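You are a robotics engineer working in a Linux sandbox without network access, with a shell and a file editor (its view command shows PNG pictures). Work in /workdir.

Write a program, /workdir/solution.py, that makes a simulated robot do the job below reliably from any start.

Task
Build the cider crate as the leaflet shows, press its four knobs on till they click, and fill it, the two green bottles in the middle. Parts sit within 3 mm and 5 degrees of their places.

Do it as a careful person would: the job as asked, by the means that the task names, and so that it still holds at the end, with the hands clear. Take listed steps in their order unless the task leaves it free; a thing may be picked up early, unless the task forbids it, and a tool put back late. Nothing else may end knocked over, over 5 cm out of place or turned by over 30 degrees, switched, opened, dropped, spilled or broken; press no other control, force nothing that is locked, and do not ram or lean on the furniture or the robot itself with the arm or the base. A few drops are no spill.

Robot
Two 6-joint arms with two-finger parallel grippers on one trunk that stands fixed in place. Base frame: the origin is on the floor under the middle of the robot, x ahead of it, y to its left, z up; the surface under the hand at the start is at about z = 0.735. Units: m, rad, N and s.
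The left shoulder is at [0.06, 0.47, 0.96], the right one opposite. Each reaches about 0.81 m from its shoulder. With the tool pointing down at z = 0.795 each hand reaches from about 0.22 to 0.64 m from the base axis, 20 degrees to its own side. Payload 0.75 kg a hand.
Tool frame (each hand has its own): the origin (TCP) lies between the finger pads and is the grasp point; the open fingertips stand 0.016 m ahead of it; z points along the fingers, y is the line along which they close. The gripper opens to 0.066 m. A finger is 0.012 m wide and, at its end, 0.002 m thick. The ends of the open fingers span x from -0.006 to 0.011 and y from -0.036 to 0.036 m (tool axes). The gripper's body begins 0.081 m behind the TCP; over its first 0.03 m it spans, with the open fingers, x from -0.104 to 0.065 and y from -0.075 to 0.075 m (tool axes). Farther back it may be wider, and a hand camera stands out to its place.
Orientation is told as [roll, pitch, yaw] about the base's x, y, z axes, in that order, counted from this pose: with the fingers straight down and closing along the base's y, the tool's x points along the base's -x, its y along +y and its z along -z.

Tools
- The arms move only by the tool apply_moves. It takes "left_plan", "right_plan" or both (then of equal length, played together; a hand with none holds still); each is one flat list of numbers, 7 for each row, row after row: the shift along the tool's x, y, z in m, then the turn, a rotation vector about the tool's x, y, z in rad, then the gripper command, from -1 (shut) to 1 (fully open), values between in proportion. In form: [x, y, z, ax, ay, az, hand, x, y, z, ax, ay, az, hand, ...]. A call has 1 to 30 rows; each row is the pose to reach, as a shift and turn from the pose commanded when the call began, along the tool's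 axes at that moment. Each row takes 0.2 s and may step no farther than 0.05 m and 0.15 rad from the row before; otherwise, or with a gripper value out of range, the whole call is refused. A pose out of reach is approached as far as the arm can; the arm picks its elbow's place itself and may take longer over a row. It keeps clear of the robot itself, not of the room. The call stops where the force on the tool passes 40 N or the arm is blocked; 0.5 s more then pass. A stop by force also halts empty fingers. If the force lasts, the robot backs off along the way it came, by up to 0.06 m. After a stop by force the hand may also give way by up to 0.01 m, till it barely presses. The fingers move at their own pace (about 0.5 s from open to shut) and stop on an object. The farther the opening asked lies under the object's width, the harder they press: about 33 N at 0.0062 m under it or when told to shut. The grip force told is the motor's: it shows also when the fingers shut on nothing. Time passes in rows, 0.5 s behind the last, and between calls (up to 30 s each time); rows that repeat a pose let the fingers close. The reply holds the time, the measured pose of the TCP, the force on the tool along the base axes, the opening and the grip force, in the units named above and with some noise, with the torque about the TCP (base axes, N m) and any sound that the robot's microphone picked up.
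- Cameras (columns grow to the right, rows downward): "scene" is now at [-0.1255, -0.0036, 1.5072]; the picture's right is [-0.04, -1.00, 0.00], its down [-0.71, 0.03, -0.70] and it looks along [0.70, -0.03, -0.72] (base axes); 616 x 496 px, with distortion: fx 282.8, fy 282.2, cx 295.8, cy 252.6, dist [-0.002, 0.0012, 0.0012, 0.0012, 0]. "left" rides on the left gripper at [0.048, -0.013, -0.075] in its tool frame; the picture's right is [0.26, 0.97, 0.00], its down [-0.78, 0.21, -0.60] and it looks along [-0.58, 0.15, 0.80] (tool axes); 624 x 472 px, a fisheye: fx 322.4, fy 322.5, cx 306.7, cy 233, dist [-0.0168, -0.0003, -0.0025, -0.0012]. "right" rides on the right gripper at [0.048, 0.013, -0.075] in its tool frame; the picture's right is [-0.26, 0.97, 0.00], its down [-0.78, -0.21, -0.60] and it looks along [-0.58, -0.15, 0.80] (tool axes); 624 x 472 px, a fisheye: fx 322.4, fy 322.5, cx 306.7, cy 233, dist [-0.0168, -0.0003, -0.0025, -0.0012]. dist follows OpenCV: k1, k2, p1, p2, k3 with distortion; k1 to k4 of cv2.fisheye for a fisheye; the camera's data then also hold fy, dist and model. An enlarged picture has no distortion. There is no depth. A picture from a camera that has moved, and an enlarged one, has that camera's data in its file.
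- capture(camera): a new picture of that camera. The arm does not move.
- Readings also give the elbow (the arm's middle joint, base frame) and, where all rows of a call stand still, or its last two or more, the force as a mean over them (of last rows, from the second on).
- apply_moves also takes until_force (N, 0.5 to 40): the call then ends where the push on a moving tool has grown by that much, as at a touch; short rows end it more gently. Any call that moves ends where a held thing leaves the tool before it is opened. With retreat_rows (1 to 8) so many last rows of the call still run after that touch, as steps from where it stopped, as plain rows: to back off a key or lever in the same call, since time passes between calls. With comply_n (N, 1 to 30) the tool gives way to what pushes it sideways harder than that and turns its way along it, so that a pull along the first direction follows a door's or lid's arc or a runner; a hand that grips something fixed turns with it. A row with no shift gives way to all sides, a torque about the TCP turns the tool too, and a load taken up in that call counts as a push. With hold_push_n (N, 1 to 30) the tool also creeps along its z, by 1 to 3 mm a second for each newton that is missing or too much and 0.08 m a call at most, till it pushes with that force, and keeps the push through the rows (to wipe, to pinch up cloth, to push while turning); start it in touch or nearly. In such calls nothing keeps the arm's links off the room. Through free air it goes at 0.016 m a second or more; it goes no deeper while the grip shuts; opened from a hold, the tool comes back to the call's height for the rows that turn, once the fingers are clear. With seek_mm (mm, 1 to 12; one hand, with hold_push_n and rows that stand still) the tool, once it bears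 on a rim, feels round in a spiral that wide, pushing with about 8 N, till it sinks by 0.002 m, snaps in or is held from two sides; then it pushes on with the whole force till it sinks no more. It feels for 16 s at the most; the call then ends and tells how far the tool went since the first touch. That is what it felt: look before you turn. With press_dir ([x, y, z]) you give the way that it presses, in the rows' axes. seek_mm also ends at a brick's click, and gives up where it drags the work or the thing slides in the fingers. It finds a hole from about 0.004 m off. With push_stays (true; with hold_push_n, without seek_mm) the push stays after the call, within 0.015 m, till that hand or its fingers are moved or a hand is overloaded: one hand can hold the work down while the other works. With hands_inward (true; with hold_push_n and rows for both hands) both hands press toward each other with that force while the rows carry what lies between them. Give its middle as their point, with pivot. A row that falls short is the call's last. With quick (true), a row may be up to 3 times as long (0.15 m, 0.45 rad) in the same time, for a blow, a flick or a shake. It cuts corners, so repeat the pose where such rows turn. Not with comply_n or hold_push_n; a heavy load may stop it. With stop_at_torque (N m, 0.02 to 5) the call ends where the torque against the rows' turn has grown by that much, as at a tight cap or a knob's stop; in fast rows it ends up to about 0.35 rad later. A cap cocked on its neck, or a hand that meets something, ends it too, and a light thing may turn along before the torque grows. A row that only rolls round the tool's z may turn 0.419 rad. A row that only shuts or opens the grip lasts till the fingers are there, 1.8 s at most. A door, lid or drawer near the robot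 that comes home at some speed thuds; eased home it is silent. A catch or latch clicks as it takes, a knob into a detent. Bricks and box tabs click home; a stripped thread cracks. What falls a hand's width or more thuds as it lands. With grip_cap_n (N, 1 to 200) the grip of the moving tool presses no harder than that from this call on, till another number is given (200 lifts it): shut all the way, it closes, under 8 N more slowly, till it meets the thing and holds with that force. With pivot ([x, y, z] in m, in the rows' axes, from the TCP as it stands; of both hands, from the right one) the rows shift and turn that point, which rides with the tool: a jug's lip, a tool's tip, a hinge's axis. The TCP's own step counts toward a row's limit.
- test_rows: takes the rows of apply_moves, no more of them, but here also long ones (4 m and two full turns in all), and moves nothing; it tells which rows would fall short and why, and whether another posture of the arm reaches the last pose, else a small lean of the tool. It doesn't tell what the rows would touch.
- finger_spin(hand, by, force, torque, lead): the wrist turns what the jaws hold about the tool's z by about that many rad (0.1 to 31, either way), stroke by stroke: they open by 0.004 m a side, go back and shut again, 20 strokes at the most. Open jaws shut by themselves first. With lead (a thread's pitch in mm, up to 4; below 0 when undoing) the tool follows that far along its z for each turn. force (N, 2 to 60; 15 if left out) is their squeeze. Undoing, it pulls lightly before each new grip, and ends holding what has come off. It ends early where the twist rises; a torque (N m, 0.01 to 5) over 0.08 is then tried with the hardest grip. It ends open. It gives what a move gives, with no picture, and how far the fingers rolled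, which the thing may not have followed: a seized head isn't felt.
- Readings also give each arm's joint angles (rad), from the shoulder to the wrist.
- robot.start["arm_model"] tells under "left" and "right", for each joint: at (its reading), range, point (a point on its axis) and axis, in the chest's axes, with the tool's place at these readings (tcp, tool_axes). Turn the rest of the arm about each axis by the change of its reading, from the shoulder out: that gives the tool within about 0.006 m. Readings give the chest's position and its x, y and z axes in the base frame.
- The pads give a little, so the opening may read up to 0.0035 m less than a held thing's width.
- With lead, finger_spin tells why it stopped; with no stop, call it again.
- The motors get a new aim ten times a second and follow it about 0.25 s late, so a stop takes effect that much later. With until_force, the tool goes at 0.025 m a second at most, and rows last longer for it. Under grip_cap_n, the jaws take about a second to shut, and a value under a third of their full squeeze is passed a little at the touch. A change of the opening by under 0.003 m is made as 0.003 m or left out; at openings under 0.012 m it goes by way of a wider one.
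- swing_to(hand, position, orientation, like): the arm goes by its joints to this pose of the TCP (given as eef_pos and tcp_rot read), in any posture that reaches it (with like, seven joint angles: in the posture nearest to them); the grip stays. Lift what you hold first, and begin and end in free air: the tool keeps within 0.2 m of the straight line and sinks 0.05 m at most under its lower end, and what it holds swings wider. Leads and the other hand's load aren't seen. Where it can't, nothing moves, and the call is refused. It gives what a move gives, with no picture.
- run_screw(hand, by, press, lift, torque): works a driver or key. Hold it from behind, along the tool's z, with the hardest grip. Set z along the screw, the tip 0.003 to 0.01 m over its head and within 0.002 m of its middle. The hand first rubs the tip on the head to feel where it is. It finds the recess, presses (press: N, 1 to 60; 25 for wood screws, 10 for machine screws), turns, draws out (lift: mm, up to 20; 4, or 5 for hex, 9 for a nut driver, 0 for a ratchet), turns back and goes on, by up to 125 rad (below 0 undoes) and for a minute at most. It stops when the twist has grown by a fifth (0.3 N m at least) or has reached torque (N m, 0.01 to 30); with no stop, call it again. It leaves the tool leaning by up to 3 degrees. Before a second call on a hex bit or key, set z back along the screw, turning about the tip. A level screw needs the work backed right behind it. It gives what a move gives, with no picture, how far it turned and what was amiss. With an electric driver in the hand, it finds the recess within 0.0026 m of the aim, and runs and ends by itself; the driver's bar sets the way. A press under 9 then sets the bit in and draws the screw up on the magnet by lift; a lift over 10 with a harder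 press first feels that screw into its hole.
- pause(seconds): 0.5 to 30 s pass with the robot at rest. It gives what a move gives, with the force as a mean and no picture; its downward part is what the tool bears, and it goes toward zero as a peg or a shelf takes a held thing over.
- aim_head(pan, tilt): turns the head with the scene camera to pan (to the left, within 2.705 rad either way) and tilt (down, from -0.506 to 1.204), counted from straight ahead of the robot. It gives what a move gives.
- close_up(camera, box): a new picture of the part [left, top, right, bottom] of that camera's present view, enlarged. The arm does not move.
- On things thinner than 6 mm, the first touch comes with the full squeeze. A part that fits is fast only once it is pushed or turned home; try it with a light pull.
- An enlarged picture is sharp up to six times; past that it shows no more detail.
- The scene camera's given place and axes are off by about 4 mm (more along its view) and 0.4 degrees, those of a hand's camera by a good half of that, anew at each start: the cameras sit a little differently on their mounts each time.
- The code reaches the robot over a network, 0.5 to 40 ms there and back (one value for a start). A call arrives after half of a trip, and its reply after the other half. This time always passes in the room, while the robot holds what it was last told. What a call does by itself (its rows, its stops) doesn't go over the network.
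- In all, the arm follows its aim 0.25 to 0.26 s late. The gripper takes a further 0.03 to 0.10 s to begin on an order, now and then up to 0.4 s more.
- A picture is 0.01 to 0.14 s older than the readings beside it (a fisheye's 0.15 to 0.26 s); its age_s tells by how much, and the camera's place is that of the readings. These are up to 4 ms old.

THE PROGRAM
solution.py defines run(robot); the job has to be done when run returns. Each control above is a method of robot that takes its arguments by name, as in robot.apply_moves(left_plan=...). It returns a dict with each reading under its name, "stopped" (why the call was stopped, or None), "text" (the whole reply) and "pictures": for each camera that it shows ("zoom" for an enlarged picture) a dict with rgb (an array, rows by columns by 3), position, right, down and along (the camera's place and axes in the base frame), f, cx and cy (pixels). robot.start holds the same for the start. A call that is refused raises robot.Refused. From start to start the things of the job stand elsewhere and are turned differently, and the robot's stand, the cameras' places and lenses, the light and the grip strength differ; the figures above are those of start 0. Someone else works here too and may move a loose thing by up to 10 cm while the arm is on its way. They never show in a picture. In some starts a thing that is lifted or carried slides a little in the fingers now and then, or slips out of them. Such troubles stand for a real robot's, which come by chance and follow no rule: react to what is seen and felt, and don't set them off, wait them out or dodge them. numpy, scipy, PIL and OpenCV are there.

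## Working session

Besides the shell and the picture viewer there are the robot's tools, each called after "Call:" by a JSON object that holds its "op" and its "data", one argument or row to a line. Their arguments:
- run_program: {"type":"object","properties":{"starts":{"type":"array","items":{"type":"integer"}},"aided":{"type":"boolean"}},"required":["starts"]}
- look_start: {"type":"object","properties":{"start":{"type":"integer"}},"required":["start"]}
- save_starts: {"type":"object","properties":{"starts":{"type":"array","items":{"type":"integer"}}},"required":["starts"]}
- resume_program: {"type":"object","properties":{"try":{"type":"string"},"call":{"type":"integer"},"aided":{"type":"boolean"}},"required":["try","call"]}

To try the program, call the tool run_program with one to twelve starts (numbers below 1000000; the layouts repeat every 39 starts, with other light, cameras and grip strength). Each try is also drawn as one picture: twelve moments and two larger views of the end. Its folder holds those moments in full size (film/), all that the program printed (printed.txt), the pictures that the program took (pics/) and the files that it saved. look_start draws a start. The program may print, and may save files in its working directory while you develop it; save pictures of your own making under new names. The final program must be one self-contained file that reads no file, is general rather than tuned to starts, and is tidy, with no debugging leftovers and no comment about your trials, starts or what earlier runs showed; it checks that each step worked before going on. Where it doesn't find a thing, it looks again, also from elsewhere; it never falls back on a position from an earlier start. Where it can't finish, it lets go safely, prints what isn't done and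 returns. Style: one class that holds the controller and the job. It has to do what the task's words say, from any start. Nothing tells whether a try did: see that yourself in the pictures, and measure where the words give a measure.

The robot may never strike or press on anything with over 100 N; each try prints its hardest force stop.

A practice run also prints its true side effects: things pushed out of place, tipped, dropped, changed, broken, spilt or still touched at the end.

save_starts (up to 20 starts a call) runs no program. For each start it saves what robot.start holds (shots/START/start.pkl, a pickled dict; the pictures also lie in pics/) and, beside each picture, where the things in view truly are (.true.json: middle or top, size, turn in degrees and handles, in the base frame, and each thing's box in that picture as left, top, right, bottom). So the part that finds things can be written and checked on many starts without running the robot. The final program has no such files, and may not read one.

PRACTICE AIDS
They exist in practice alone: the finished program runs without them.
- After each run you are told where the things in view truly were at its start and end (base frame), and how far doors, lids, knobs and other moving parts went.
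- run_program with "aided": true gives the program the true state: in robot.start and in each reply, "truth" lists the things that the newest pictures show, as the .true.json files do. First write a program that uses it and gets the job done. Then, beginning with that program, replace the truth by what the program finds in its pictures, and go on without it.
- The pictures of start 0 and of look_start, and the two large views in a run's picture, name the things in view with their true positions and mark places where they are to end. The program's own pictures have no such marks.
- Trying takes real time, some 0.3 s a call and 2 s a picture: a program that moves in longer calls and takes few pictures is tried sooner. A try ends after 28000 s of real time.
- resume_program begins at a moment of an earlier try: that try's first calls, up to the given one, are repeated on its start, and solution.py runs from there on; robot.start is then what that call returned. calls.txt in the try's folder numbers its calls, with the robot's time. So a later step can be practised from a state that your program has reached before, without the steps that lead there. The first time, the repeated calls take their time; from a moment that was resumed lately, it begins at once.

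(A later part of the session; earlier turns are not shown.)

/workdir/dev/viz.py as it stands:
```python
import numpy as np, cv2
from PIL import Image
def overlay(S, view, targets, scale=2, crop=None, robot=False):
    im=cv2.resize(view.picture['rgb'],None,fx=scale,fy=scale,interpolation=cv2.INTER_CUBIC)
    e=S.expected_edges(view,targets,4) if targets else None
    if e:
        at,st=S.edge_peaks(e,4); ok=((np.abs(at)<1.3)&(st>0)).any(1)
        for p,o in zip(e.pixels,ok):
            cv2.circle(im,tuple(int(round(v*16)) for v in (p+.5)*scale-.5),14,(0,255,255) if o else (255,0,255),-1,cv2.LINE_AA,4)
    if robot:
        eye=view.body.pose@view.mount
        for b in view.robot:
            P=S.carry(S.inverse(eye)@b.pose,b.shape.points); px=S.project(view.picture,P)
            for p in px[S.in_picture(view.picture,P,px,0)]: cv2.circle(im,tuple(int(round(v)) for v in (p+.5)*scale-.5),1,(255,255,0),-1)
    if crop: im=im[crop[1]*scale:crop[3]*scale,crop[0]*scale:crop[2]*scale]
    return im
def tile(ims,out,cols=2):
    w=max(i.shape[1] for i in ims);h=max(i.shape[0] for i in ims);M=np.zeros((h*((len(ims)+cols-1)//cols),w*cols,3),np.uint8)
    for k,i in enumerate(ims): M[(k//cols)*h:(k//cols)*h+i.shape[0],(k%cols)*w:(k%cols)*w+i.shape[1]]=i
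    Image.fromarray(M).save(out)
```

```bash
cd /workdir; cat dev/dbg.py | head -120; grep -n "Looking anew\|TROUBLE\|rouble" runs/027_start5/log.txt | head -20; cat runs/027_start5/printed.txt | head -30
```

```text
import os, pickle, sys, time, traceback
sys.path.insert(0, '/workdir/dev')
import viz
np.set_printoptions(precision=1, suppress=True, linewidth=200)
S = Record(**globals())
LOG = open('log.txt', 'w', buffering=1)
MOVES = open('moves.pkl', 'wb')
def sc(r, t): return '%d/%d %.2f' % (np.trace(r.found[id(t)]), np.trace(r.expected[id(t)]), agreement(r, t))
def mm(a): return np.round(1e3*np.asarray(a), 1)
def where(T): return '(%.4f %.4f %.4f yaw %.1f tilt %.1f)' % (*T[:3,3], np.degrees(yaw_of(T)), np.degrees(min(tilt_of(T), np.pi-tilt_of(T))))
class Spy:
    def __init__(s, r): s.r = r; s.start = r.start; s.Refused = r.Refused; s.n = 0; s.last = r.start; s.spent = 0
    def __getattr__(s, name):
        def f(**k):
            s.n += 1; t = time.time(); out = getattr(s.r, name)(**k); s.spent += time.time() - t
            if 'time' in out: s.last = out
            if out.get('stopped'): print('   !! call', s.n, name, 'STOPPED', out['stopped'], file=LOG)
            for line in out.get('text', '').split('\n'):
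                if any(w in line.lower() for w in ('sound', 'heard', 'microphone', 'click', 'thud')): print('   ~~ call', s.n, line, [k for k in out if not k.startswith(('left', 'right'))], file=LOG)
            return out
        return f
class Debug(CrateBuilder):
    def __init__(s, robot): super().__init__(Spy(robot)); s.t0 = time.time()
    def say(s, *a): print('[%d %.0fs]' % (s.robot.n, s.robot.last['time']), *a, file=LOG)
    def send(s, arm, commands, **options):
        q = arm.joints; r = super().send(arm, commands, **options)
        pickle.dump(dict(n=s.robot.n, arm=arm.name, q0=q, q=arm.joints, aims=joints_of(arm, np.array(commands)), F=arm.force, T=r[arm.name+'_torque'], load=arm.load, stopped=r['stopped'], opening=arm.opening, grip=r[arm.name+'_gripper_force']), MOVES); MOVES.flush()
        return r
    def follow(s, arm, joints, free=True, push=0.0):
        r = super().follow(arm, joints, free, push); T = true_tool(arm, np.array(joints[-1]), arm.errors)
        s.say('     ', arm.name[0], len(joints), 'rows' if free else 'ROWS', 'z %.1f' % (1e3*(arm.hand.pose[2,3]-TABLE)), 'miss', mm(arm.hand.pose[:3,3]-T[:3,3]), mm(turn_of(arm.hand.pose @ inverse(T))), 'F', arm.force, 'open %.1f' % (1e3*arm.opening), *(['push', push] if push else []))
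        return r
    def lower(s, arm, frame, goal, stops, span):
        n = s.robot.n; h = super().lower(arm, frame, goal, stops, span); here = arm.hand.pose @ frame
        s.say('    lower', s.robot.n - n, 'calls, ends', mm((here-goal)[:3,3]), mm(turn_of(here @ inverse(goal))))
        return h
    def look(s, arm, beliefs=(), scene=None):
        h = arm.hand.pose; bodies = [x for x in s.parts() if any(x is b.body or x is b.base for b in beliefs)]; old = [b.pose for b in bodies]
        before = pickle.dumps((s.things, s.arms, s.head, s.crate, arm.name, beliefs)); r = super().look(arm, beliefs, scene)
        pickle.dump((before, [v.picture for v in r.views]), open('look_%04d.pkl' % s.robot.n, 'wb'))
        bad = [t.kind + ' ' + sc(r, t) for t in s.parts() if refuted(r, t)]
        s.say('    look', arm.name[0], 'hand', mm(arm.hand.pose[:3,3]-h[:3,3]), mm(turn_of(arm.hand.pose @ inverse(h))), sc(r, arm.hand),
              'all %d/%d' % (np.trace(sum(r.found.values())), np.trace(sum(r.expected.values()))), *(['REFUTED', bad] if bad else []))
        for b, o in zip(bodies, old):
            s.say('         ', b.kind, mm((b.pose-o)[:3,3]), mm(turn_of(b.pose @ inverse(o))), 'sd', mm(np.sqrt(np.diag(r.scatter[id(b)]))[:3]), sc(r, b))
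        if bodies: s.measured = beliefs[0].body.pose
        viz.tile([viz.overlay(S, v, s.parts() + [arm.hand], 1) for v in r.views], 'look_%04d.jpg' % s.robot.n, len(r.views))
        return r
    def transfer(s, way):
        s.say('WAY', way.arm.name, way.thing.kind, way.site.name if way.site else '-', '' if way.final else 'RELAY', 'cost %.1f lean %.0f' % (way.cost, 180-np.degrees(tilt_of(way.grip))), where(way.thing.pose), where(way.goal))
        super().transfer(way)
        if way.site:
            e = inverse(s.crate.pose @ way.site.pose) @ s.measured
            s.say('PLACED', way.thing.kind, way.final, mm(e[:3,3]), 'tilt %.1f' % np.degrees(tilt_of(e)))
    def press(s, knob):
        s.say('PRESS', knob.site)
        try: super().press(knob)
        finally: s.say('PRESSED', s.snapped)
    def rehearse(s, st, lim):
        t = time.time(); r = super().rehearse(st, lim); s.say('REHEARSE', where(st), '%.1f %.0fs' % (r, time.time()-t)); return r
    def recover(s):
        try: super().recover()
        except Exception as e: s.say('TROUBLE in recover', repr(e)); raise
    def table_views(s):
        before = pickle.dumps((s.things, s.arms, s.head, s.crate)); v = super().table_views()
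        pickle.dump((before, [x.picture for x in v]), open('table_%04d.pkl' % s.robot.n, 'wb')); return v
    def keep(s): pickle.dump({k: v for k, v in vars(s).items() if k != 'robot' and not callable(v)}, open('state_%04d.pkl' % s.robot.n, 'wb'))
    def advance(s):
        s.keep()
        try: super().advance()
        except Exception as e: s.say('TROUBLE', repr(e), '' if isinstance(e, RuntimeError) else traceback.format_exc()); raise
    def load(s, f):
        vars(s).update(pickle.load(open(f, 'rb'))); s.robot.n = int(f[-8:-4]); s.t0 = time.time()
        s.room = {site.name: room_in_crate(site.kind, site.pose, site.step) for site in SITES}
        for t in s.things: t.shape = SHAPES[t.glass or t.kind]
        ride_along(s.things)
    def survey(s):
        old = list(s.things); P = [t.pose for t in old]
        try: super().survey()
        finally: s.say('SURVEY head', mm(twist(inverse(s.head_belief.expected) @ s.head.pose)), 'new', [(t.kind, where(t.pose)) for t in s.things if not any(t is o for o in old)] if old else len(s.things), 'gone', [(o.kind, where(p)) for o, p in zip(old, P) if not any(t is o for t in s.things)],
                       'moved', [(o.kind, mm((o.pose-p)[:2,3]).tolist()) for o, p in zip(old, P) if length((o.pose-p)[:2,3]) > .003 and not o.carrier], 'missing', s.missing())
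    def end(s):
        print(*['  %s %s %s %s' % (t.kind, t.glass or '', t.site or '', where(t.pose)) for t in s.things], sep='\n', file=open('things.txt', 'w'))
        print('real %.0f s, in calls %.0f s; open sites %d' % (time.time()-s.t0, s.robot.spent, len(s.open_sites())))
288:[273 407s] TROUBLE RuntimeError('a short does not go down') 
384:[360 525s] TROUBLE RuntimeError('a short does not go down') 
643:[596 866s] TROUBLE RuntimeError('a bottle is not where it was') 
1088:[983 1371s] TROUBLE RuntimeError('a bottle does not go down') 
1169:[1055 1459s] TROUBLE RuntimeError('a bottle does not go down') 
Looking anew: a short does not go down
Looking anew: a short does not go down
Looking anew: a bottle is not where it was
Looking anew: a bottle does not go down
Looking anew: a bottle does not go down
The crate is built, its knobs have clicked and it is filled.
real 2460 s, in calls 2330 s; open sites 0
```

```bash
cd /workdir; sed -n 300,560p src/p1_geometry.py
```

```text
        if not len(near):
            continue
        axes = body.pose[:3, :3]
        reach, normal, paint = hit_shape(body.shape, carry(inverse(body.pose), origin),
                                         rays[near] @ axes)
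        won = reach < depth[near]
        light = 0.68 + 0.32 * (normal[won] @ axes[2])
        near = near[won]
        if rims is not None:
            points = origin + reach[won, None] * rays[near] + 0.004 * normal[won] @ axes.T
            light *= 0.15 + 0.85 * np.exp(np.minimum(points[:, 2] - read_map(rims, points), 0) / 0.015)
        depth[near], colour[near], owner[near] = reach[won], paint[won] * light[:, None], number
    return depth, colour, owner


def outline(form, eye):
    """Samples of all edges of a shape, with the flanks of its cones as seen from the eye."""
    points, tangents = [form.points], [form.tangents]
    for x, y, z0, z1, r0, r1 in form.cones[form.cones[:, 3] - form.cones[:, 2] > 0.003, :6]:
        away = np.hypot(eye[0] - x, eye[1] - y)
        grazing = (r0 + (r1 - r0) / (z1 - z0) * (eye[2] - z0)) / max(away, 1e-6)
        if abs(grazing) < 1:
            count = max(1, int((z1 - z0) / 0.003))
            for side in (-1, 1):
                angle = np.arctan2(eye[1] - y, eye[0] - x) + side * np.arccos(grazing)
                a, b = (np.array([x + r * np.cos(angle), y + r * np.sin(angle), z])
                        for r, z in ((r0, z0), (r1, z1)))
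                points.append(a + np.outer((np.arange(count) + 0.5) / count, b - a))
                tangents.append(np.tile(unit(b - a), (count, 1)))
    return np.concatenate(points), np.concatenate(tangents)


# ---------------------------------------------------------------- cameras

def camera_pose(picture):
    axes = np.column_stack([picture["right"], picture["down"], picture["along"]])
    return pose(picture["position"], Rotation.from_matrix(axes).as_matrix())


def project(picture, points):
    """Pixels of points that are given in the camera's frame."""
    x, y, z = np.moveaxis(points, -1, 0)
    if picture.get("model") == "fisheye":
        radius = np.maximum(np.hypot(x, y), 1e-9)
        angle = np.minimum(np.arctan2(radius, z), 1.4)
        gain = angle * np.polyval([*picture["dist"][::-1], 1], angle * angle) / radius
        x, y = x * gain, y * gain
    else:
        z = np.maximum(z, 1e-3)
        x, y = x / z, y / z
        if "dist" in picture:
            k1, k2, p1, p2, k3 = picture["dist"]
            square = np.minimum(x * x + y * y, 4.0)
            gain = np.polyval([k3, k2, k1, 1], square)
            x, y = (x * gain + 2 * p1 * x * y + p2 * (square + 2 * x * x),
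                    y * gain + 2 * p2 * x * y + p1 * (square + 2 * y * y))
    return np.stack([picture["cx"] + picture["f"] * x,
                     picture["cy"] + picture.get("fy", picture["f"]) * y], -1)


def in_picture(picture, points, pixels, border=4):
    rows, columns = picture["rgb"].shape[:2]
    return ((pixels[..., 0] > border) & (pixels[..., 0] < columns - 1 - border) &
            (pixels[..., 1] > border) & (pixels[..., 1] < rows - 1 - border) &
            (points[..., 2] > 0.55 * length(points)))


def sample(image, pixels):
    """The image's values at a 2-d array of pixels."""
    return cv2.remap(image, pixels.astype(np.float32), None, cv2.INTER_LINEAR,
                     borderMode=cv2.BORDER_REPLICATE)


def expected_edges(view, targets, reach):
    """The edges of the targets that a view should show, each with the evidence across it.

    The evidence is the picture's colour step, in the sense that the model predicts, at every
    pixel within `reach` of the predicted place.
    """
    eye = view.body.pose @ view.mount
    back, origin = inverse(eye), eye[:3, 3]
    parts = [outline(body.shape, carry(inverse(body.pose), origin)) for body in targets]
    owner = np.concatenate([np.full(len(p), k) for k, (p, _) in enumerate(parts)])
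    local = np.concatenate([p for p, _ in parts])
    points = np.concatenate([carry(b.pose, p) for b, (p, _) in zip(targets, parts)])
    tangents = np.concatenate([t @ b.pose[:3, :3].T for b, (_, t) in zip(targets, parts)])
    rays, away = unit(points - origin), length(points - origin)
    across = np.cross(rays, tangents)
    seen = carry(back, points)
    keep = np.flatnonzero(in_picture(view.picture, seen, project(view.picture, seen)) &
                          (length(across) > 0.25))
    bodies = view.things + view.robot
    keep = keep[cast(bodies, origin, rays[keep])[0] > away[keep] - 0.001]
    aside = unit(across[keep]) * 2.0 / view.picture["f"]
    sides = [cast(bodies, origin, unit(rays[keep] + sign * aside), view.rims) for sign in (1, -1)]
    contrast = sides[0][1] - sides[1][1]
    usable = (length(contrast) > 28) & (np.minimum(sides[0][0], sides[1][0]) > away[keep] - 0.012)
    others = [link for link in view.robot if all(link is not body for body in targets)]
    for sign in (1, -1):
        depth, _, link = cast(others, origin, unit(rays[keep] + sign * 4 * aside))
        usable &= (link < 0) | (depth > away[keep] - 0.003)
    keep, aside, contrast = keep[usable], aside[usable], contrast[usable]
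    if not len(keep):
        return None
    pixels = project(view.picture, seen[keep])
    along = unit(project(view.picture, carry(back, points[keep] + 1e-4 * tangents[keep])) - pixels)
    normals = along[:, ::-1] * (1, -1)
    outward = project(view.picture, carry(back, points[keep] + 1e-2 * aside)) - pixels
    normals *= np.sign((outward * normals).sum(1))[:, None]
    line = pixels[:, None] + np.arange(-reach - 1, reach + 2)[:, None] * normals[:, None]
    colours = sum(sample(view.image, line + k * along[:, None]) for k in (-1.2, 0, 1.2)) / 3
    steps = (colours[:, 2:] - colours[:, :-2]) / 2
    evidence = np.einsum("nsc,nc->ns", steps, unit(contrast))
    evidence *= evidence > 0.6 * length(steps)
    return Record(view=view, owner=owner[keep], local=local[keep], pixels=pixels, normals=normals,
                  evidence=evidence, contrast=length(contrast), across=unit(aside),
                  worth=np.minimum(length(contrast) / 110, 1) ** 2)


def edge_offsets(edges, targets, slots):
    """How far the model's edges now lie from where they were sampled, and the derivatives."""
    view = edges.view
    eye = view.body.pose @ view.mount
    poses = np.array([body.pose for body in targets])[edges.owner]
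    points = np.einsum("nij,nj->ni", poses[:, :3, :3], edges.local) + poses[:, :3, 3]
    probes = carry(inverse(eye), points + np.vstack([np.zeros(3), 1e-5 * np.eye(3)])[:, None])
    moved = ((project(view.picture, probes) - edges.pixels) * edges.normals).sum(2)
    slope = ((moved[1:] - moved[0]) / 1e-5).T
    jacobian = np.zeros((len(points), 6 * len(slots)))
    for number, body in [(-1, view.body), *enumerate(targets)]:
        if id(body) not in slots:
            body = body.carrier
        if id(body) in slots:
            rows = edges.owner == number if number >= 0 else slice(None)
            lever = np.cross(points[rows] - body.pose[:3, 3], slope[rows])
            change = np.hstack([slope[rows] @ body.pose[:3, :3], lever @ body.pose[:3, :3]])
            jacobian[rows, slots[id(body)]] += change if number >= 0 else -change
    return moved[0], jacobian


def belief(body, spread, base=None, expected=None):
    """A prior: the body's pose (relative to base, if given) with a spread along its own axes.

    The spread is six standard deviations or a covariance matrix.
    """
    if expected is None:
        expected = body.pose.copy() if base is None else inverse(base.pose) @ body.pose
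    root = np.diag(spread) if np.ndim(spread) == 1 else np.linalg.cholesky(spread)
    return Record(body=body, base=base, expected=expected, weight=np.linalg.inv(root))


def belief_terms(beliefs, slots):
    """Information matrix and gradient of the priors."""
    size = 6 * len(slots)
    information, gradient = np.zeros((size, size)), np.zeros(size)
    for prior in beliefs:
        relative = prior.body.pose if prior.base is None else inverse(prior.base.pose) @ prior.body.pose
        jacobian = np.zeros((6, size))
        if id(prior.body) in slots:
            jacobian[:, slots[id(prior.body)]] = np.eye(6)
        if id(prior.base) in slots:
            back = relative[:3, :3].T
            lever = back @ np.cross(relative[:3, 3], np.eye(3))
            jacobian[:, slots[id(prior.base)]] = -np.block([[back, lever], [np.zeros((3, 3)), back]])
        jacobian = prior.weight @ jacobian
        information += jacobian.T @ jacobian
        gradient += jacobian.T @ prior.weight @ twist(inverse(prior.expected) @ relative)
    return information, gradient


def edge_peaks(edges, reach):
    """Place and strength (0 to 1) of the local maxima of the evidence."""
    before, here, after = edges.evidence[:, :-2], edges.evidence[:, 1:-1], edges.evidence[:, 2:]
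    strength = np.clip(here / (2.0 + 0.07 * edges.contrast[:, None]), 0, 1)
    strength *= (here > before) & (here >= after) & (strength > 0.3)
    refined = 0.5 * (before - after) / np.minimum(before - 2 * here + after, -1e-6)
    return np.arange(1 - reach, reach) + np.clip(refined, -0.5, 0.5), strength


def search_step(views, targets, slots, beliefs, reach):
    """Coarse stage: the step of the free bodies after which most edges meet some evidence."""
    sets = [e for e in (expected_edges(view, targets, reach) for view in views) if e]
    if not sets:
        return np.zeros(6 * len(slots))
    jacobian = np.vstack([edge_offsets(edges, targets, slots)[1] for edges in sets])
    strength = np.vstack([edge_peaks(edges, reach)[1] for edges in sets]).astype(np.float32)
    worth = np.concatenate([edges.worth for edges in sets])[:, None]
    thinned = slice(None, None, 1 + len(strength) // 500)
    jacobian, strength, worth = jacobian[thinned], strength[thinned], worth[thinned]
    information, gradient = belief_terms(beliefs, slots)
    centre = -np.linalg.solve(information, gradient)
    mean, scatter = centre, 2.0 * np.linalg.inv(information)
    draws, rows = np.random.default_rng(0), np.arange(len(strength))[:, None]
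    tries = np.zeros((1, len(mean)))
    for width in np.geomspace(reach / 5, 1.0, 7):
        distance = np.arange(strength.shape[1])
        closeness = np.exp(-0.5 * ((distance[:, None] - distance) / width) ** 2).astype(np.float32)
        support = np.pad(worth * np.minimum(strength @ closeness, 1), ((0, 0), (1, 1)))
        tries = np.vstack([tries[:20], draws.multivariate_normal(mean, scatter, 1200, method="eigh")])
        columns = np.clip(np.rint(jacobian @ tries.T).astype(int) + reach, 0, 2 * reach)
        surprise = (((tries - centre) @ information) * (tries - centre)).sum(1)
        tries = tries[np.argsort(0.3 * surprise - support[rows, columns].sum(0))[:60]]
        mean, scatter = tries[:15].mean(0), 0.85 * np.cov(tries.T) + 0.15 * scatter
    return tries[0]


def fit_poses(views, targets, beliefs, reaches=(16,)):
    """Fit the bodies that have beliefs, so that the targets' edges match the views.

    Returns the covariance of each free body and, for each target, how many edge samples were
    expected and how many of them were found, with those of its riders. The counts are matrices,
    by the direction in which the samples hold the target; faint samples count for less.
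    """
    free = list({id(body): body for prior in beliefs for body in (prior.base, prior.body) if body}.values())
    slots = {id(body): slice(6 * k, 6 * k + 6) for k, body in enumerate(free)}

    def take(step):
        for body in free:
            body.pose = body.pose @ untwist(step[slots[id(body)]])
        ride_along(body for body in targets if id(body) not in slots)

    for reach in reaches:
        take(search_step(views, targets, slots, beliefs, reach))
    for reach, gates in ((8, (5, 4, 3, 2.5)), (4, (2.5, 2, 1.6, 1.6))):
        sets = [e for e in (expected_edges(view, targets, reach) for view in views) if e]
        peaks = [edge_peaks(edges, reach) for edges in sets]
        for gate in gates:
            information, gradient = belief_terms(beliefs, slots)
            expected, found = np.zeros((2, len(targets), 3, 3))
            for edges, (places, strengths) in zip(sets, peaks):
                moved, jacobian = edge_offsets(edges, targets, slots)
                misses = moved[:, None] - places
                weights = strengths * np.maximum(1 - (misses / gate) ** 2, 0) ** 2
                chosen = np.arange(len(moved)), weights.argmax(1)
                weighted = jacobian.T * weights[chosen] * edges.worth / EDGE_NOISE ** 2
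                information += weighted @ jacobian
                gradient += weighted @ misses[chosen]
                holds = np.einsum("n,ni,nj->nij", edges.worth, edges.across, edges.across)
                np.add.at(expected, edges.owner, holds)
                np.add.at(found, edges.owner, holds * (weights[chosen] > 0.1)[:, None, None])
            take(-np.linalg.solve(information, gradient))
    scatter = np.linalg.inv(information)
    groups = {id(body): [other is body or other.carrier is body for other in targets] for body in targets}
    return Record(expected={key: expected[group].sum(0) for key, group in groups.items()},
                  found={key: found[group].sum(0) for key, group in groups.items()},
                  scatter={key: scatter[slot, slot] for key, slot in slots.items()})


def agreement(fit, body):
    """The share of a body's edges that were found, in the direction in which it is least."""
    found, expected = (counts[id(body)] + 3 * np.eye(3) for counts in (fit.found, fit.expected))
    return np.linalg.eigvals(np.linalg.solve(expected, found)).real.min()


def confirmed(fit, body):
    found, expected = np.trace(fit.found[id(body)]), np.trace(fit.expected[id(body)])
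    return found > max(6, 0.5 * expected) and agreement(fit, body) > 0.42


def refuted(fit, body):
    return agreement(fit, body) < 0.33
```

```bash
cd /workdir; dev/lg 027_start5 205 275 '^$' 140 | head -90
```

```text
[205 328s] l 1 rows z 116.4 miss [0.3 0.3 0.1] [-0.8 0.9 -1.1] F [-4.4 4.4 3.4] open 21.0
[206 329s] l 1 rows z 107.9 miss [0.3 -1.1 1.6] [-5.7 -6.6 -2.2] F [0.4 1.1 3.7] open 21.0
[207 330s] l 1 rows z 96.5 miss [-0.7 0.3 0.2] [-2.1 -4.7 -4.] F [-2.5 1.6 3.9] open 21.0
[208 331s] l 1 rows z 85.1 miss [-0.9 0.6 -1.2] [2.2 1.3 -2.7] F [-5. 3.8 2.6] open 21.0
[209 332s] l 1 rows z 72.7 miss [-1.4 1.5 -3.5] [9.1 9. -0.6] F [-6.2 6.9 3.6] open 21.0
[210 334s] l 1 rows z 64.6 miss [-0.9 0. -1.7] [2.6 8. -3.7] F [-11.2 9.8 3.1] open 21.0
[211 335s] l 1 rows z 56.7 miss [-0.8 0.1 0.4] [4. 4.4 -6.] F [-7.1 5.1 3.7] open 21.0
[212 336s] l 1 rows z 49.1 miss [0.1 -0.7 2.8] [-3.8 -3.7 -2.8] F [1. -1.3 3.5] open 21.0
[213 337s] l 1 rows z 42.8 miss [0.2 -1.2 6.6] [-7.3 -6.5 -3.2] F [-7.4 7. 10.4] open 21.0
[214 338s] l 1 rows z 42.6 miss [2.1 -3.1 9.4] [-13.6 -7.2 -4.9] F [-9.5 9.7 15.6] open 20.7
[214 338s] lower 14 calls, ends [2. -3.3 7.8] [-16.5 -10.8 -3.8]
[215 341s] l 8 rows z 138.0 miss [-1.6 0.7 0.7] [3. 8. -6.7] F [10.6 -9.3 -4.5] open 20.7
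[217 341s] look l hand [0.2 0.1 -0.1] [1.7 -1.5 0.3] 153/192 0.72 all 1734/2039
[217 341s] crate [-1.7 0.2 -0.] [0. 0. -3.2] sd [0.1 0.1 0.] 912/1071 0.82
[217 341s] short [0.2 -0.2 -0.7] [8. 9.1 -7.7] sd [0.2 0.3 0.3] 132/157 0.76
[218 343s] l 1 rows z 131.7 miss [2. 0.8 2.2] [1.8 -4.9 -2.3] F [15.9 -14.3 -3.9] open 20.7
[219 344s] l 1 rows z 132.1 miss [-0.1 -1.3 2.5] [-9.1 2.2 -1.7] F [15.2 -11.3 -2.8] open 20.7
[220 345s] l 1 rows z 125.8 miss [-0.1 -0.8 0.] [-1.6 -0.9 4.1] F [15.3 -13.1 -2.9] open 20.7
[221 346s] l 1 rows z 125.4 miss [1.1 0.9 -0.3] [-1.1 -2.9 0.4] F [13.4 -12.1 -2.5] open 20.7
[222 347s] l 1 rows z 125.6 miss [-0.2 -0.4 0.2] [0.5 -1.7 1.7] F [13.3 -10.8 -3.6] open 20.7
[223 348s] l 1 rows z 125.7 miss [0.5 -0.8 2.8] [-0.8 1.3 1.3] F [13.6 -9.8 -2.8] open 20.7
[224 350s] l 1 rows z 120.9 miss [-0.2 -0.4 0.8] [-2.3 1.2 -0.1] F [11.8 -9.2 -3.2] open 20.7
[225 351s] l 1 rows z 116.5 miss [0.4 0.1 -0.7] [1.3 -6. 0.1] F [15.1 -11.5 -3.2] open 20.7
[226 352s] l 1 rows z 103.2 miss [-0.3 1.4 -2.7] [1.9 3. -0.6] F [-4.8 3.7 3.1] open 20.7
[227 353s] l 1 rows z 93.9 miss [-0.5 1.9 -2.1] [1. 3.8 0.3] F [3.1 -1.9 3.5] open 20.7
[228 354s] l 1 rows z 85.1 miss [-0.5 1.1 -0.9] [3.6 5.2 2.4] F [-7. 7. 2.1] open 20.7
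[229 355s] l 1 rows z 72.8 miss [-0.9 1.9 -3.2] [9.4 10.3 3.6] F [-9.8 8.4 3.] open 20.7
[230 356s] l 1 rows z 68.2 miss [0.7 -1.4 2.1] [-3.8 -9.8 -5.7] F [-0.5 1.2 3.6] open 20.7
[231 358s] l 1 rows z 56.1 miss [-0.7 0.7 -0.2] [2.3 3.6 -2.6] F [-4.9 4.3 3.8] open 20.7
[232 359s] l 1 rows z 47.6 miss [-0. -0.6 1.3] [-3.3 -3.2 -1.8] F [0.4 0.5 4.6] open 20.7
[233 360s] l 1 rows z 42.6 miss [1. -1.3 6.3] [-9.8 -6.9 -3.3] F [0.6 -0.3 10.1] open 20.7
[234 361s] l 1 rows z 42.6 miss [1.7 -2.1 9.3] [-13.3 -9. -2.7] F [-1.5 2.6 14.] open 20.7
[234 361s] lower 17 calls, ends [1.6 -2. 7.8] [-25.4 -24.7 2.6]
[235 364s] l 8 rows z 133.1 miss [0.1 3.1 -4.5] [3. 3.6 1.5] F [5.4 -4.8 -6.9] open 20.7
[237 364s] look l hand [-0.4 0. 0.] [-1.7 -0.3 1.1] 154/196 0.72 all 1726/2041
[237 364s] crate [-1.1 1.4 -0.] [0. 0. 15.4] sd [0.1 0.1 0.] 913/1067 0.82
[237 364s] short [-0.6 -0. -0.1] [2.4 12. -4.6] sd [0.2 0.2 0.2] 133/160 0.78
[238 365s] l 1 rows z 132.0 miss [-0.4 -0.5 0.4] [2.6 -2.9 0.7] F [4.4 -4.3 -4.6] open 20.7
[239 366s] l 1 rows z 125.1 miss [0. -0.7 -0.6] [4.4 1.6 -1.3] F [16.6 -13.2 -3.9] open 20.7
[240 367s] l 1 rows z 124.8 miss [0.1 -0.8 2.1] [2.3 0.8 -0.9] F [14. -11.7 -3.4] open 20.7
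[241 368s] l 1 rows z 120.9 miss [-0.6 -1.2 1.1] [-6.6 2.3 1.4] F [15.5 -13.5 -3.] open 20.7
[242 370s] l 1 rows z 117.1 miss [-0.3 0.6 0.1] [-1.2 -1.4 -4.1] F [14.3 -12.5 -4.3] open 20.7
[243 371s] l 1 rows z 100.2 miss [-0.5 0.3 -6.3] [4. 5. 3.4] F [-2.9 3.6 2.2] open 20.7
[244 372s] l 1 rows z 96.8 miss [0.3 -0.3 0.3] [1.1 -1.8 0.8] F [-0.6 1.6 3.9] open 20.7
[245 373s] l 1 rows z 85.4 miss [-1. 1. -1.3] [1. 6.5 1.5] F [-9. 6.7 1.4] open 20.7
[246 374s] l 1 rows z 76.3 miss [-0.5 0.9 -0.4] [2.9 6.9 0.] F [-8.7 8.5 3.3] open 20.7
[247 375s] l 1 rows z 67.1 miss [0.2 -0. 0.4] [-0.1 -1.1 -1.9] F [-5.5 5.5 4.] open 20.7
[248 377s] l 1 rows z 58.8 miss [0.5 -1.1 2.1] [-3.7 -8.4 -4.9] F [-0.3 0.2 3.2] open 20.7
[249 378s] l 1 rows z 45.6 miss [-0.4 0.2 -1.1] [3.3 2.9 -1.] F [-4.2 4. 4.3] open 20.7
[250 379s] l 1 rows z 42.3 miss [1.8 -1.1 5.6] [-9.5 -8.8 -1.4] F [-0.3 1.3 10.5] open 20.7
[251 380s] l 1 rows z 42.3 miss [2.5 -1.8 8.6] [-12.9 -11.2 0.2] F [-1.1 3.3 15.] open 20.7
[251 380s] lower 14 calls, ends [2.7 -2. 7.] [-13.6 -12.1 0.5]
[252 383s] l 8 rows z 139.2 miss [0.3 -1. 1.5] [-4.2 0.8 -4.1] F [1. -0.1 -7.4] open 20.7
[254 383s] look l hand [-0.1 0. -0.3] [-0.1 0.5 0.6] 152/198 0.71 all 1633/1940
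[254 383s] crate [1.6 -0.6 -0.] [0. 0. 4.7] sd [0.1 0.1 0.] 874/1018 0.83
[254 383s] short [-0.1 0.1 -0.3] [1.2 1.1 -1.6] sd [0.2 0.2 0.3] 130/161 0.75
[255 384s] l 1 rows z 129.8 miss [0.1 -0.6 -0.2] [-2.3 -0.8 1.2] F [-0.9 2.1 4.] open 20.7
[256 386s] l 1 rows z 127.3 miss [0.7 -0.7 1.2] [-3. -10.1 5.] F [0.9 -0.4 3.5] open 20.7
[257 387s] l 1 rows z 123.5 miss [-1.5 -0.5 -2.4] [3.7 2.2 -5.4] F [3.2 -2.3 2.5] open 20.7
[258 388s] l 1 rows z 123.8 miss [-1.4 -0.4 -1.6] [1.1 0.7 -0.8] F [-12.7 9.1 0.4] open 20.7
[259 389s] l 1 rows z 123.9 miss [-0.3 1. -1.5] [3.1 5.6 5.4] F [-7.7 6.5 -0.1] open 20.7
[260 390s] l 1 rows z 127.0 miss [0.1 -0.5 1.7] [-4.4 3. -0.3] F [-12.4 8.8 0.4] open 20.7
[261 391s] l 1 rows z 124.6 miss [0.5 0.4 1.4] [-2. 0.5 -0.1] F [-9. 7.6 1.6] open 20.7
[262 392s] l 1 rows z 120.6 miss [0.8 1.1 0.3] [3.5 -0.9 -0.7] F [-6. 4.1 3.2] open 20.7
[263 394s] l 1 rows z 116.8 miss [-0.3 0.6 -0.5] [1.5 3.2 0.1] F [-11.1 9.2 1.3] open 20.7
[264 395s] l 1 rows z 105.7 miss [0.2 0.4 -0.9] [6.7 6.1 1.2] F [2.2 -1.5 3.7] open 20.7
[265 396s] l 1 rows z 99.3 miss [-0.6 0.1 2.7] [-0.4 8.5 -4.6] F [2.5 -0.9 3.6] open 20.7
[266 397s] l 1 rows z 88.0 miss [-0.6 0.2 1.3] [-0.9 8.8 -3.4] F [1.1 -1. 3.7] open 20.7
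[267 398s] l 1 rows z 78.1 miss [-0.6 0.3 1.4] [5.6 -2.3 -2.3] F [1.9 -1.1 4.4] open 20.7
[268 399s] l 1 rows z 66.5 miss [-1.4 0.6 -0.1] [5.2 8.2 -0.] F [1.4 -1.9 3.6] open 20.7
[269 400s] l 1 rows z 54.9 miss [-1.8 1.3 -1.8] [6.8 11.9 0.3] F [-1.4 1.6 4.4] open 20.7
[270 402s] l 1 rows z 46.4 miss [-1.8 0.9 -0.3] [1.2 4.6 -0.9] F [1.8 -1.8 3.2] open 20.7
[271 403s] l 1 rows z 42.3 miss [-0.2 0. 5.7] [-2.5 0.9 -4.7] F [-2.1 2.7 12.1] open 20.7
[272 404s] l 1 rows z 42.1 miss [1.5 -1.6 8.5] [-8.2 -7.6 -4.4] F [-0.8 2.9 14.6] open 20.7
[272 404s] lower 18 calls, ends [1.4 -1.6 6.8] [-12.5 -12.8 -2.8]
[273 407s] l 8 rows z 139.6 miss [1.2 0.2 1.9] [-6.2 -5.7 -5.9] F [1.9 -2.9 -7.2] open 20.7
[273 407s] TROUBLE RuntimeError('a short does not go down') 
[274 408s] l 4 rows z 163.6 miss [0.6 0.2 -1.] [0.9 1.1 4.] F [4.8 -3.2 -6.7] open 20.7
```

```bash
cd /workdir; dev/lg 027_start5 0 520 'rows|ROWS|REHEARSE' 170 | grep -E "WAY|PLACED|TROUBLE|lower|SURVEY" | head -90; ls runs/027_start5/look_02*.jpg
```

```text
[7 6s] SURVEY head [0.1 -0.8 -3.4 5.6 3.4 -3.3] new 23 gone [] moved [] missing []
[15 30s] WAY right long - RELAY cost 3.2 lean 10 (0.3257 0.0253 -94.5) (0.5650 -0.4500 -90.0)
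[21 59s] lower 3 calls, ends [0.4 1. 1.7] [-3.9 3.2 2.9]
[32 78s] lower 5 calls, ends [1. -1.1 1.4] [-5.5 -2.9 0.]
[37 82s] WAY right long - RELAY cost 3.5 lean 10 (0.3986 -0.0016 -87.8) (0.3650 -0.5500 90.0)
[44 96s] lower 4 calls, ends [-0.5 -1. -0.2] [-11.6 13.7 5.7]
[54 114s] lower 3 calls, ends [-0.8 0.2 -0.4] [-0.7 -2.4 -2.7]
[59 119s] WAY right crate - RELAY cost 5.6 lean 42 (0.5323 -0.0013 88.0) (0.3660 -0.0160 -0.0)
[69 138s] lower 7 calls, ends [-1.5 -1. -3.4] [-3.2 8.5 -0.4]
[80 161s] lower 3 calls, ends [-0.4 0.2 0.6] [-1.4 -5.9 4.8]
[85 166s] WAY right divider (0, -0.034, 0) cost 0.5 lean 12 (0.3901 -0.1777 0.7430 0.2) (0.3321 -0.0153 0.7490 90.2)
[91 174s] lower 4 calls, ends [-0.1 -0.7 0.] [2.2 1.3 6.4]
[114 203s] lower 18 calls, ends [1.1 1.1 0.4] [5.6 2. -2.9]
[119 208s] PLACED divider True [-0.2 0.2 0.4] tilt 0.1
[119 208s] WAY right divider (0, 0.034, 0) cost 0.5 lean 12 (0.3902 -0.2277 0.7430 -179.9) (0.4007 -0.0143 0.7490 -89.7)
[124 216s] lower 3 calls, ends [-0.6 -1.5 0.4] [2.8 0.5 5.9]
[131 226s] lower 1 calls, ends [2. 5.6 75.] [4.8 2.7 4.7]
[148 244s] lower 14 calls, ends [0.5 -0.2 -0.9] [-3.8 -1. 2.1]
[153 249s] PLACED divider True [-0. -0.1 0.2] tilt 0.2
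[153 249s] WAY left short (1, -0.11, 0) cost 0.9 lean 10 (0.5774 0.3789 -178.3) (0.2563 -0.0150 0.7490 90.3)
[161 268s] lower 3 calls, ends [-1.4 -0.2 -2.4] [0.3 5.6 -0.9]
[183 297s] lower 16 calls, ends [0.4 -0.3 0.1] [-2.1 -3.8 4.8]
[188 301s] PLACED short True [-0.2 -0.4 -0.4] tilt 0.4
[188 301s] WAY left short (1, 0.11, 0) cost 1.5 lean 30 (0.5610 0.2347 -154.6) (0.4770 -0.0148 0.7489 90.0)
[194 312s] lower 3 calls, ends [-0.5 -1.3 0.8] [-9. -9.2 -16.2]
[214 338s] lower 14 calls, ends [2. -3.3 7.8] [-16.5 -10.8 -3.8]
[234 361s] lower 17 calls, ends [1.6 -2. 7.8] [-25.4 -24.7 2.6]
[251 380s] lower 14 calls, ends [2.7 -2. 7.] [-13.6 -12.1 0.5]
[272 404s] lower 18 calls, ends [1.4 -1.6 6.8] [-12.5 -12.8 -2.8]
[273 407s] TROUBLE RuntimeError('a short does not go down') 
[280 417s] SURVEY head [0.1 -0.8 -3.4 5.6 3.4 -3.3] new [] gone [] moved [] missing []
[280 417s] WAY left short (1, 0.11, 0) cost 1.5 lean 31 (0.2757 0.5531 1.0066 -179.4 tilt 30.8) (0.4772 -0.0124 0.7489 90.8)
[301 456s] lower 17 calls, ends [1.2 -1.6 7.] [-18.5 -18.7 2.8]
[322 480s] lower 18 calls, ends [1.7 -3. 7.4] [-16.4 -19.2 -3.9]
[340 500s] lower 15 calls, ends [1.7 -2.2 6.3] [-10.9 -10. -4.1]
[359 522s] lower 16 calls, ends [2.6 -1.8 6.1] [-24.6 -24.8 2.7]
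[360 525s] TROUBLE RuntimeError('a short does not go down') 
[367 536s] SURVEY head [0.1 -0.8 -3.4 5.6 3.4 -3.3] new [] gone [] moved [] missing []
[367 536s] WAY left short - RELAY cost 3.0 lean 31 (0.2763 0.5490 1.0052 -179.8 tilt 31.1) (0.4650 0.5500 -120.0)
[377 559s] lower 6 calls, ends [0.4 0.4 -0.1] [-3.5 -5.2 11.6]
[382 564s] WAY left short (1, 0.11, 0) cost 1.4 lean 20 (0.4668 0.5510 -119.0) (0.4783 -0.0106 0.7489 93.4)
[387 570s] lower 3 calls, ends [-0.3 0.2 -0.8] [1. -3.8 -10.1]
[408 598s] lower 15 calls, ends [0.2 0.4 1.1] [-3.7 -3.5 3.2]
[413 602s] PLACED short True [1.2 0.2 0.5] tilt 0.5
[413 602s] WAY left long (2, 0, 0.076) cost 0.1 lean 0 (0.4286 0.2742 -87.1) (0.3652 0.0588 0.7669 3.2)
[418 612s] lower 3 calls, ends [-1. 0.7 -0.7] [1.3 4.2 -0.2]
[436 634s] lower 12 calls, ends [-0.1 0. 1.] [-0.4 -1.2 2.]
[441 639s] PLACED long True [-0. 0.3 0.6] tilt 0.3
[441 639s] WAY right long (2, 0, -0.076) cost 0.1 lean 0 (0.3642 -0.5494 89.8) (0.3746 -0.0926 0.7669 -176.7)
[449 658s] lower 3 calls, ends [-1.6 0.2 -1.5] [-3.4 -2. -3.1]
[468 684s] lower 13 calls, ends [0.4 0.6 -0.2] [4. 1.5 0.7]
[473 689s] PLACED long True [-0.6 0.1 0.2] tilt 0.2
[473 689s] WAY left short (3, -0.11, 0) cost 0.5 lean 0 (0.5689 0.3142 179.5) (0.2601 -0.0226 0.7850 93.1)
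[481 708s] lower 3 calls, ends [1. 1.7 0.2] [4.1 9.3 -0.6]
[499 730s] lower 10 calls, ends [-0.2 0.2 -2.1] [-0.3 -0. 1.8]
[504 734s] PLACED short True [0.3 0.1 -0.5] tilt 0.2
[504 734s] WAY left short (3, 0.11, 0) cost 1.3 lean 30 (0.5644 0.4720 -146.9) (0.4798 -0.0101 0.7850 93.3)
[513 750s] lower 6 calls, ends [0.8 -0.4 -0.7] [-4.2 -1.5 1.9]
runs/027_start5/look_0200.jpg
runs/027_start5/look_0217.jpg
runs/027_start5/look_0237.jpg
runs/027_start5/look_0254.jpg
runs/027_start5/look_0284.jpg
```

```bash
cd /workdir; sed -n 130,285p src/p1_geometry.py
```

```text
def wedge(first, second, colour):
    """A block between two level rectangles, each given as (x0, x1, y0, y1, z)."""
    ends = (first, second)
    return np.array([(ends[k][i], ends[k][2 + j], ends[k][4]) for i, j, k in CORNERS]), colour


def lathe(profile, colour, x=0.0, y=0.0):
    """A body round an upright axis, from (radius, height) points, as a list of cones."""
    return [(x, y, z0, max(z1, z0 + 1e-4), r0, r1, *colour)
            for (r0, z0), (r1, z1) in zip(profile, profile[1:])]


def shape(blocks=(), cones=()):
    """Collect blocks and cones with their face planes and with samples along their edges."""
    cones = np.array(cones, float).reshape(-1, 9)
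    normals, offsets, points, tangents = [], [], [np.zeros((0, 3))], [np.zeros((0, 3))]
    for corners, _ in blocks:
        for face in BLOCK_FACES:
            a, b, c, d = corners[face]
            normal = unit(np.cross(d - a, c - b))
            normal *= np.sign(normal @ (corners[face].mean(0) - corners.mean(0)))
            normals.append(normal)
            offsets.append((corners @ normal).max())
        for a, b in BLOCK_EDGES:
            span = corners[b] - corners[a]
            count = int(round(length(span) / 0.004))
            points.append(corners[a] + np.outer((np.arange(count) + 0.5) / max(count, 1), span))
            tangents.append(np.tile(unit(span), (count, 1)))
    rims = {(x, y, round(z, 3), r): z for x, y, z0, z1, r0, r1 in cones[:, :6]
            for z, r in ((z0, r0), (z1, r1)) if r > 0.002}
    for (x, y, _, radius), z in rims.items():
        angle = np.linspace(0, 2 * np.pi, int(10 + radius * 1100), endpoint=False)
        cos, sin, flat = np.cos(angle), np.sin(angle), np.zeros_like(angle)
        points.append(np.stack([x + radius * cos, y + radius * sin, z + flat], 1))
        tangents.append(np.stack([-sin, cos, flat], 1))
    points = np.concatenate(points)
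    low, high = points.min(0), points.max(0)
    return Record(normals=np.reshape(normals, (-1, 6, 3)), offsets=np.reshape(offsets, (-1, 6)),
                  colours=np.array([colour for _, colour in blocks], float), cones=cones,
                  corners=[corners for corners, _ in blocks], points=points,
                  tangents=np.concatenate(tangents), low=low, high=high,
                  middle=(low + high) / 2, radius=length(high - low) / 2 + 0.002)


def slat_shape(kind, colour):
    half, width = SLAT_LENGTH[kind] / 2, SLAT_WIDTH / 2
    holes = [cone for x in (0.013 - half, half - 0.013) for profile in
             ([(0, -0.0002), (0.0055, -0.0001)], [(0.0055, SLAT_HEIGHT), (0, SLAT_HEIGHT)])
             for cone in lathe(profile, HOLE, x)]
    return shape([block((-half, -width, 0), (half, width, SLAT_HEIGHT), colour)], holes)


def crate_shape():
    waist = BOARD_TOP - 0.030
    blocks = [block((-0.125, -0.09, 0), (0.125, 0.09, FLOOR_TOP), WOOD),
              block((-0.098, -0.003, FLOOR_TOP), (0.098, 0.003, waist), WOOD)]
    blocks += [block((a, -0.003, waist), (b, 0.003, BOARD_TOP), WOOD)
               for a, b in ((-0.098, -0.0376), (-0.0304, 0.0304), (0.0376, 0.098))]
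    post = [(0.005, FLOOR_TOP), (0.005, POST_TOP - 0.004), (0.0025, POST_TOP), (0, POST_TOP)]
    return shape(blocks, [cone for x in (-POST_X, POST_X) for y in (-POST_Y, POST_Y)
                          for cone in lathe(post, POST, x, y)])


def bottle_shape(colour):
    glass = [(0.026, 0), (BOTTLE_RADIUS, 0.003), (BOTTLE_RADIUS, 0.0985), (0.0144, 0.130),
             (0.0122, 0.140), (0.012, 0.1617)]
    cap = [(0, 0.1616), (0.0139, 0.1617), (0.0137, 0.1684), (0, BOTTLE_HEIGHT)]
    return shape(cones=lathe(glass, colour) + lathe(cap[:3], BRASS) + lathe(cap[2:], GOLD))


SHAPES = {
    "crate": crate_shape(),
    "long": slat_shape("long", WOOD),
    "short": slat_shape("short", GREEN),
    "divider": shape([block((-0.064, -0.003, 0.030), (0.064, 0.003, DIVIDER_HEIGHT), WHITE),
                      block((-0.064, -0.003, 0), (-0.0036, 0.003, 0.030), WHITE),
                      block((0.0036, -0.003, 0), (0.064, 0.003, 0.030), WHITE)]),
    "knob": shape(cones=lathe([(0, 0), (KNOB_RADIUS, 0), (KNOB_RADIUS, 0.0197),
                               (0.007, KNOB_HEIGHT), (0, KNOB_HEIGHT)], YELLOW)),
    "brown": bottle_shape(BROWN_GLASS),
    "green": bottle_shape(GREEN_GLASS),
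    "rack": shape([block((-0.035, -0.048, 0), (0.035, 0.048, RACK_BED), RACK)] +
                  [block((x - 0.005, -0.043, RACK_BED), (x + 0.005, 0.043, 0.023), RACK)
                   for x in (-0.022, 0.022)]),
    "leaflet": shape([wedge((-0.212, 0.212, 0, 0.164, 0), (-0.212, 0.212, 0.156, 0.164, 0.26), WHITE)]),
}


@lru_cache(maxsize=None)
def hand_shape(opening_mm):
    """The fingers, their rail, the wrist, the camera and its housing, in the tool frame."""
    blocks = [block((-0.024, -0.075, -0.115), (0.030, 0.075, -0.081), METAL),
              block((-0.024, -0.026, -0.215), (0.028, 0.026, -0.115), METAL),
              block((-0.106, -0.028, -0.135), (-0.024, 0.028, -0.081), METAL),
              block((0.030, -0.030, -0.115), (0.066, 0.030, -0.066), METAL)]
    sections = np.array([(-0.0014, 0.0085, 0, 0.0018, 0.016), (-0.0125, 0.020, 0.0017, 0.014, -0.030),
                         (-0.017, 0.024, 0.002, 0.036, -0.046), (-0.024, 0.027, 0.002, 0.042, -0.081)])
    sections[:, 2:4] += opening_mm / 2000
    fingers = [wedge(*(sections[k:k + 2] * (1, 1, side, side, 1)), METAL)
               for k in range(3) for side in (-1, 1)]
    form = shape(fingers + blocks)
    exact = form.points[:, 2] > -0.018      # only the fingers' ends are modelled well enough to fit
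    form.points, form.tangents = form.points[exact], form.tangents[exact]
    return form


def link_shape(span, half_width):
    return shape([block((-half_width, -half_width, -0.03), (half_width, half_width, span), METAL)])


def body_of(form, where, kind=None):
    """A rigid body. One with a carrier rides along with it, at its seat in the carrier's frame."""
    return Record(kind=kind, shape=form, pose=where, carrier=None, seat=None,
                  glass=None, site=None, moves=0, pressed=False)


def ride_along(bodies):
    for body in bodies:
        if body.carrier:
            body.pose = body.carrier.pose @ body.seat


def hit_shape(form, origin, rays):
    """Distance, shape-frame normal and colour where each ray first meets the shape."""
    depth = np.full(len(rays), np.inf)
    normal, colour = np.zeros((len(rays), 3)), np.zeros((len(rays), 3))
    index = np.arange(len(rays))
    with np.errstate(divide="ignore", invalid="ignore"):
        if len(form.normals):
            slope = (rays @ form.normals.reshape(-1, 3).T).reshape(len(rays), -1, 6)
            reach = (form.offsets - form.normals @ origin) / slope
            entries = np.where(slope < 0, reach, -np.inf)
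            enter, leave = entries.max(2), np.where(slope >= 0, reach, np.inf).min(2)
            enter = np.where((enter < leave) & (enter > 0), enter, np.inf)
            best = enter.argmin(1)
            depth, colour = enter[index, best], form.colours[best]
            normal = form.normals[best, entries[index, best].argmax(1)]
        if len(form.cones):
            x, y, z0, z1, r0, r1 = form.cones[:, :6].T
            flare = (r1 - r0) / (z1 - z0)
            ox, oy, radius = origin[0] - x, origin[1] - y, r0 + flare * (origin[2] - z0)
            dx, dy, dz = rays[:, :1], rays[:, 1:2], rays[:, 2:]
            a = dx * dx + dy * dy - (flare * dz) ** 2
            b = ox * dx + oy * dy - flare * dz * radius
            root = np.sqrt(b * b - a * (ox * ox + oy * oy - radius * radius))
            reach = np.stack([(-b - root) / a, (-b + root) / a])
            z = origin[2] + reach * dz
            reach = np.where((z >= z0) & (z <= z1) & (reach > 0), reach, np.inf).min(0)
            best = reach.argmin(1)
            reach = reach[index, best]
            nearer = np.flatnonzero(reach < depth)
            best = best[nearer]
            radial = unit(origin[:2] + reach[nearer, None] * rays[nearer, :2] - form.cones[best, :2])
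            normal[nearer] = unit(np.column_stack([radial, -flare[best]]))
            depth[nearer], colour[nearer] = reach[nearer], form.cones[best, 6:]
```

View /workdir/runs/027_start5/look_0217.jpg

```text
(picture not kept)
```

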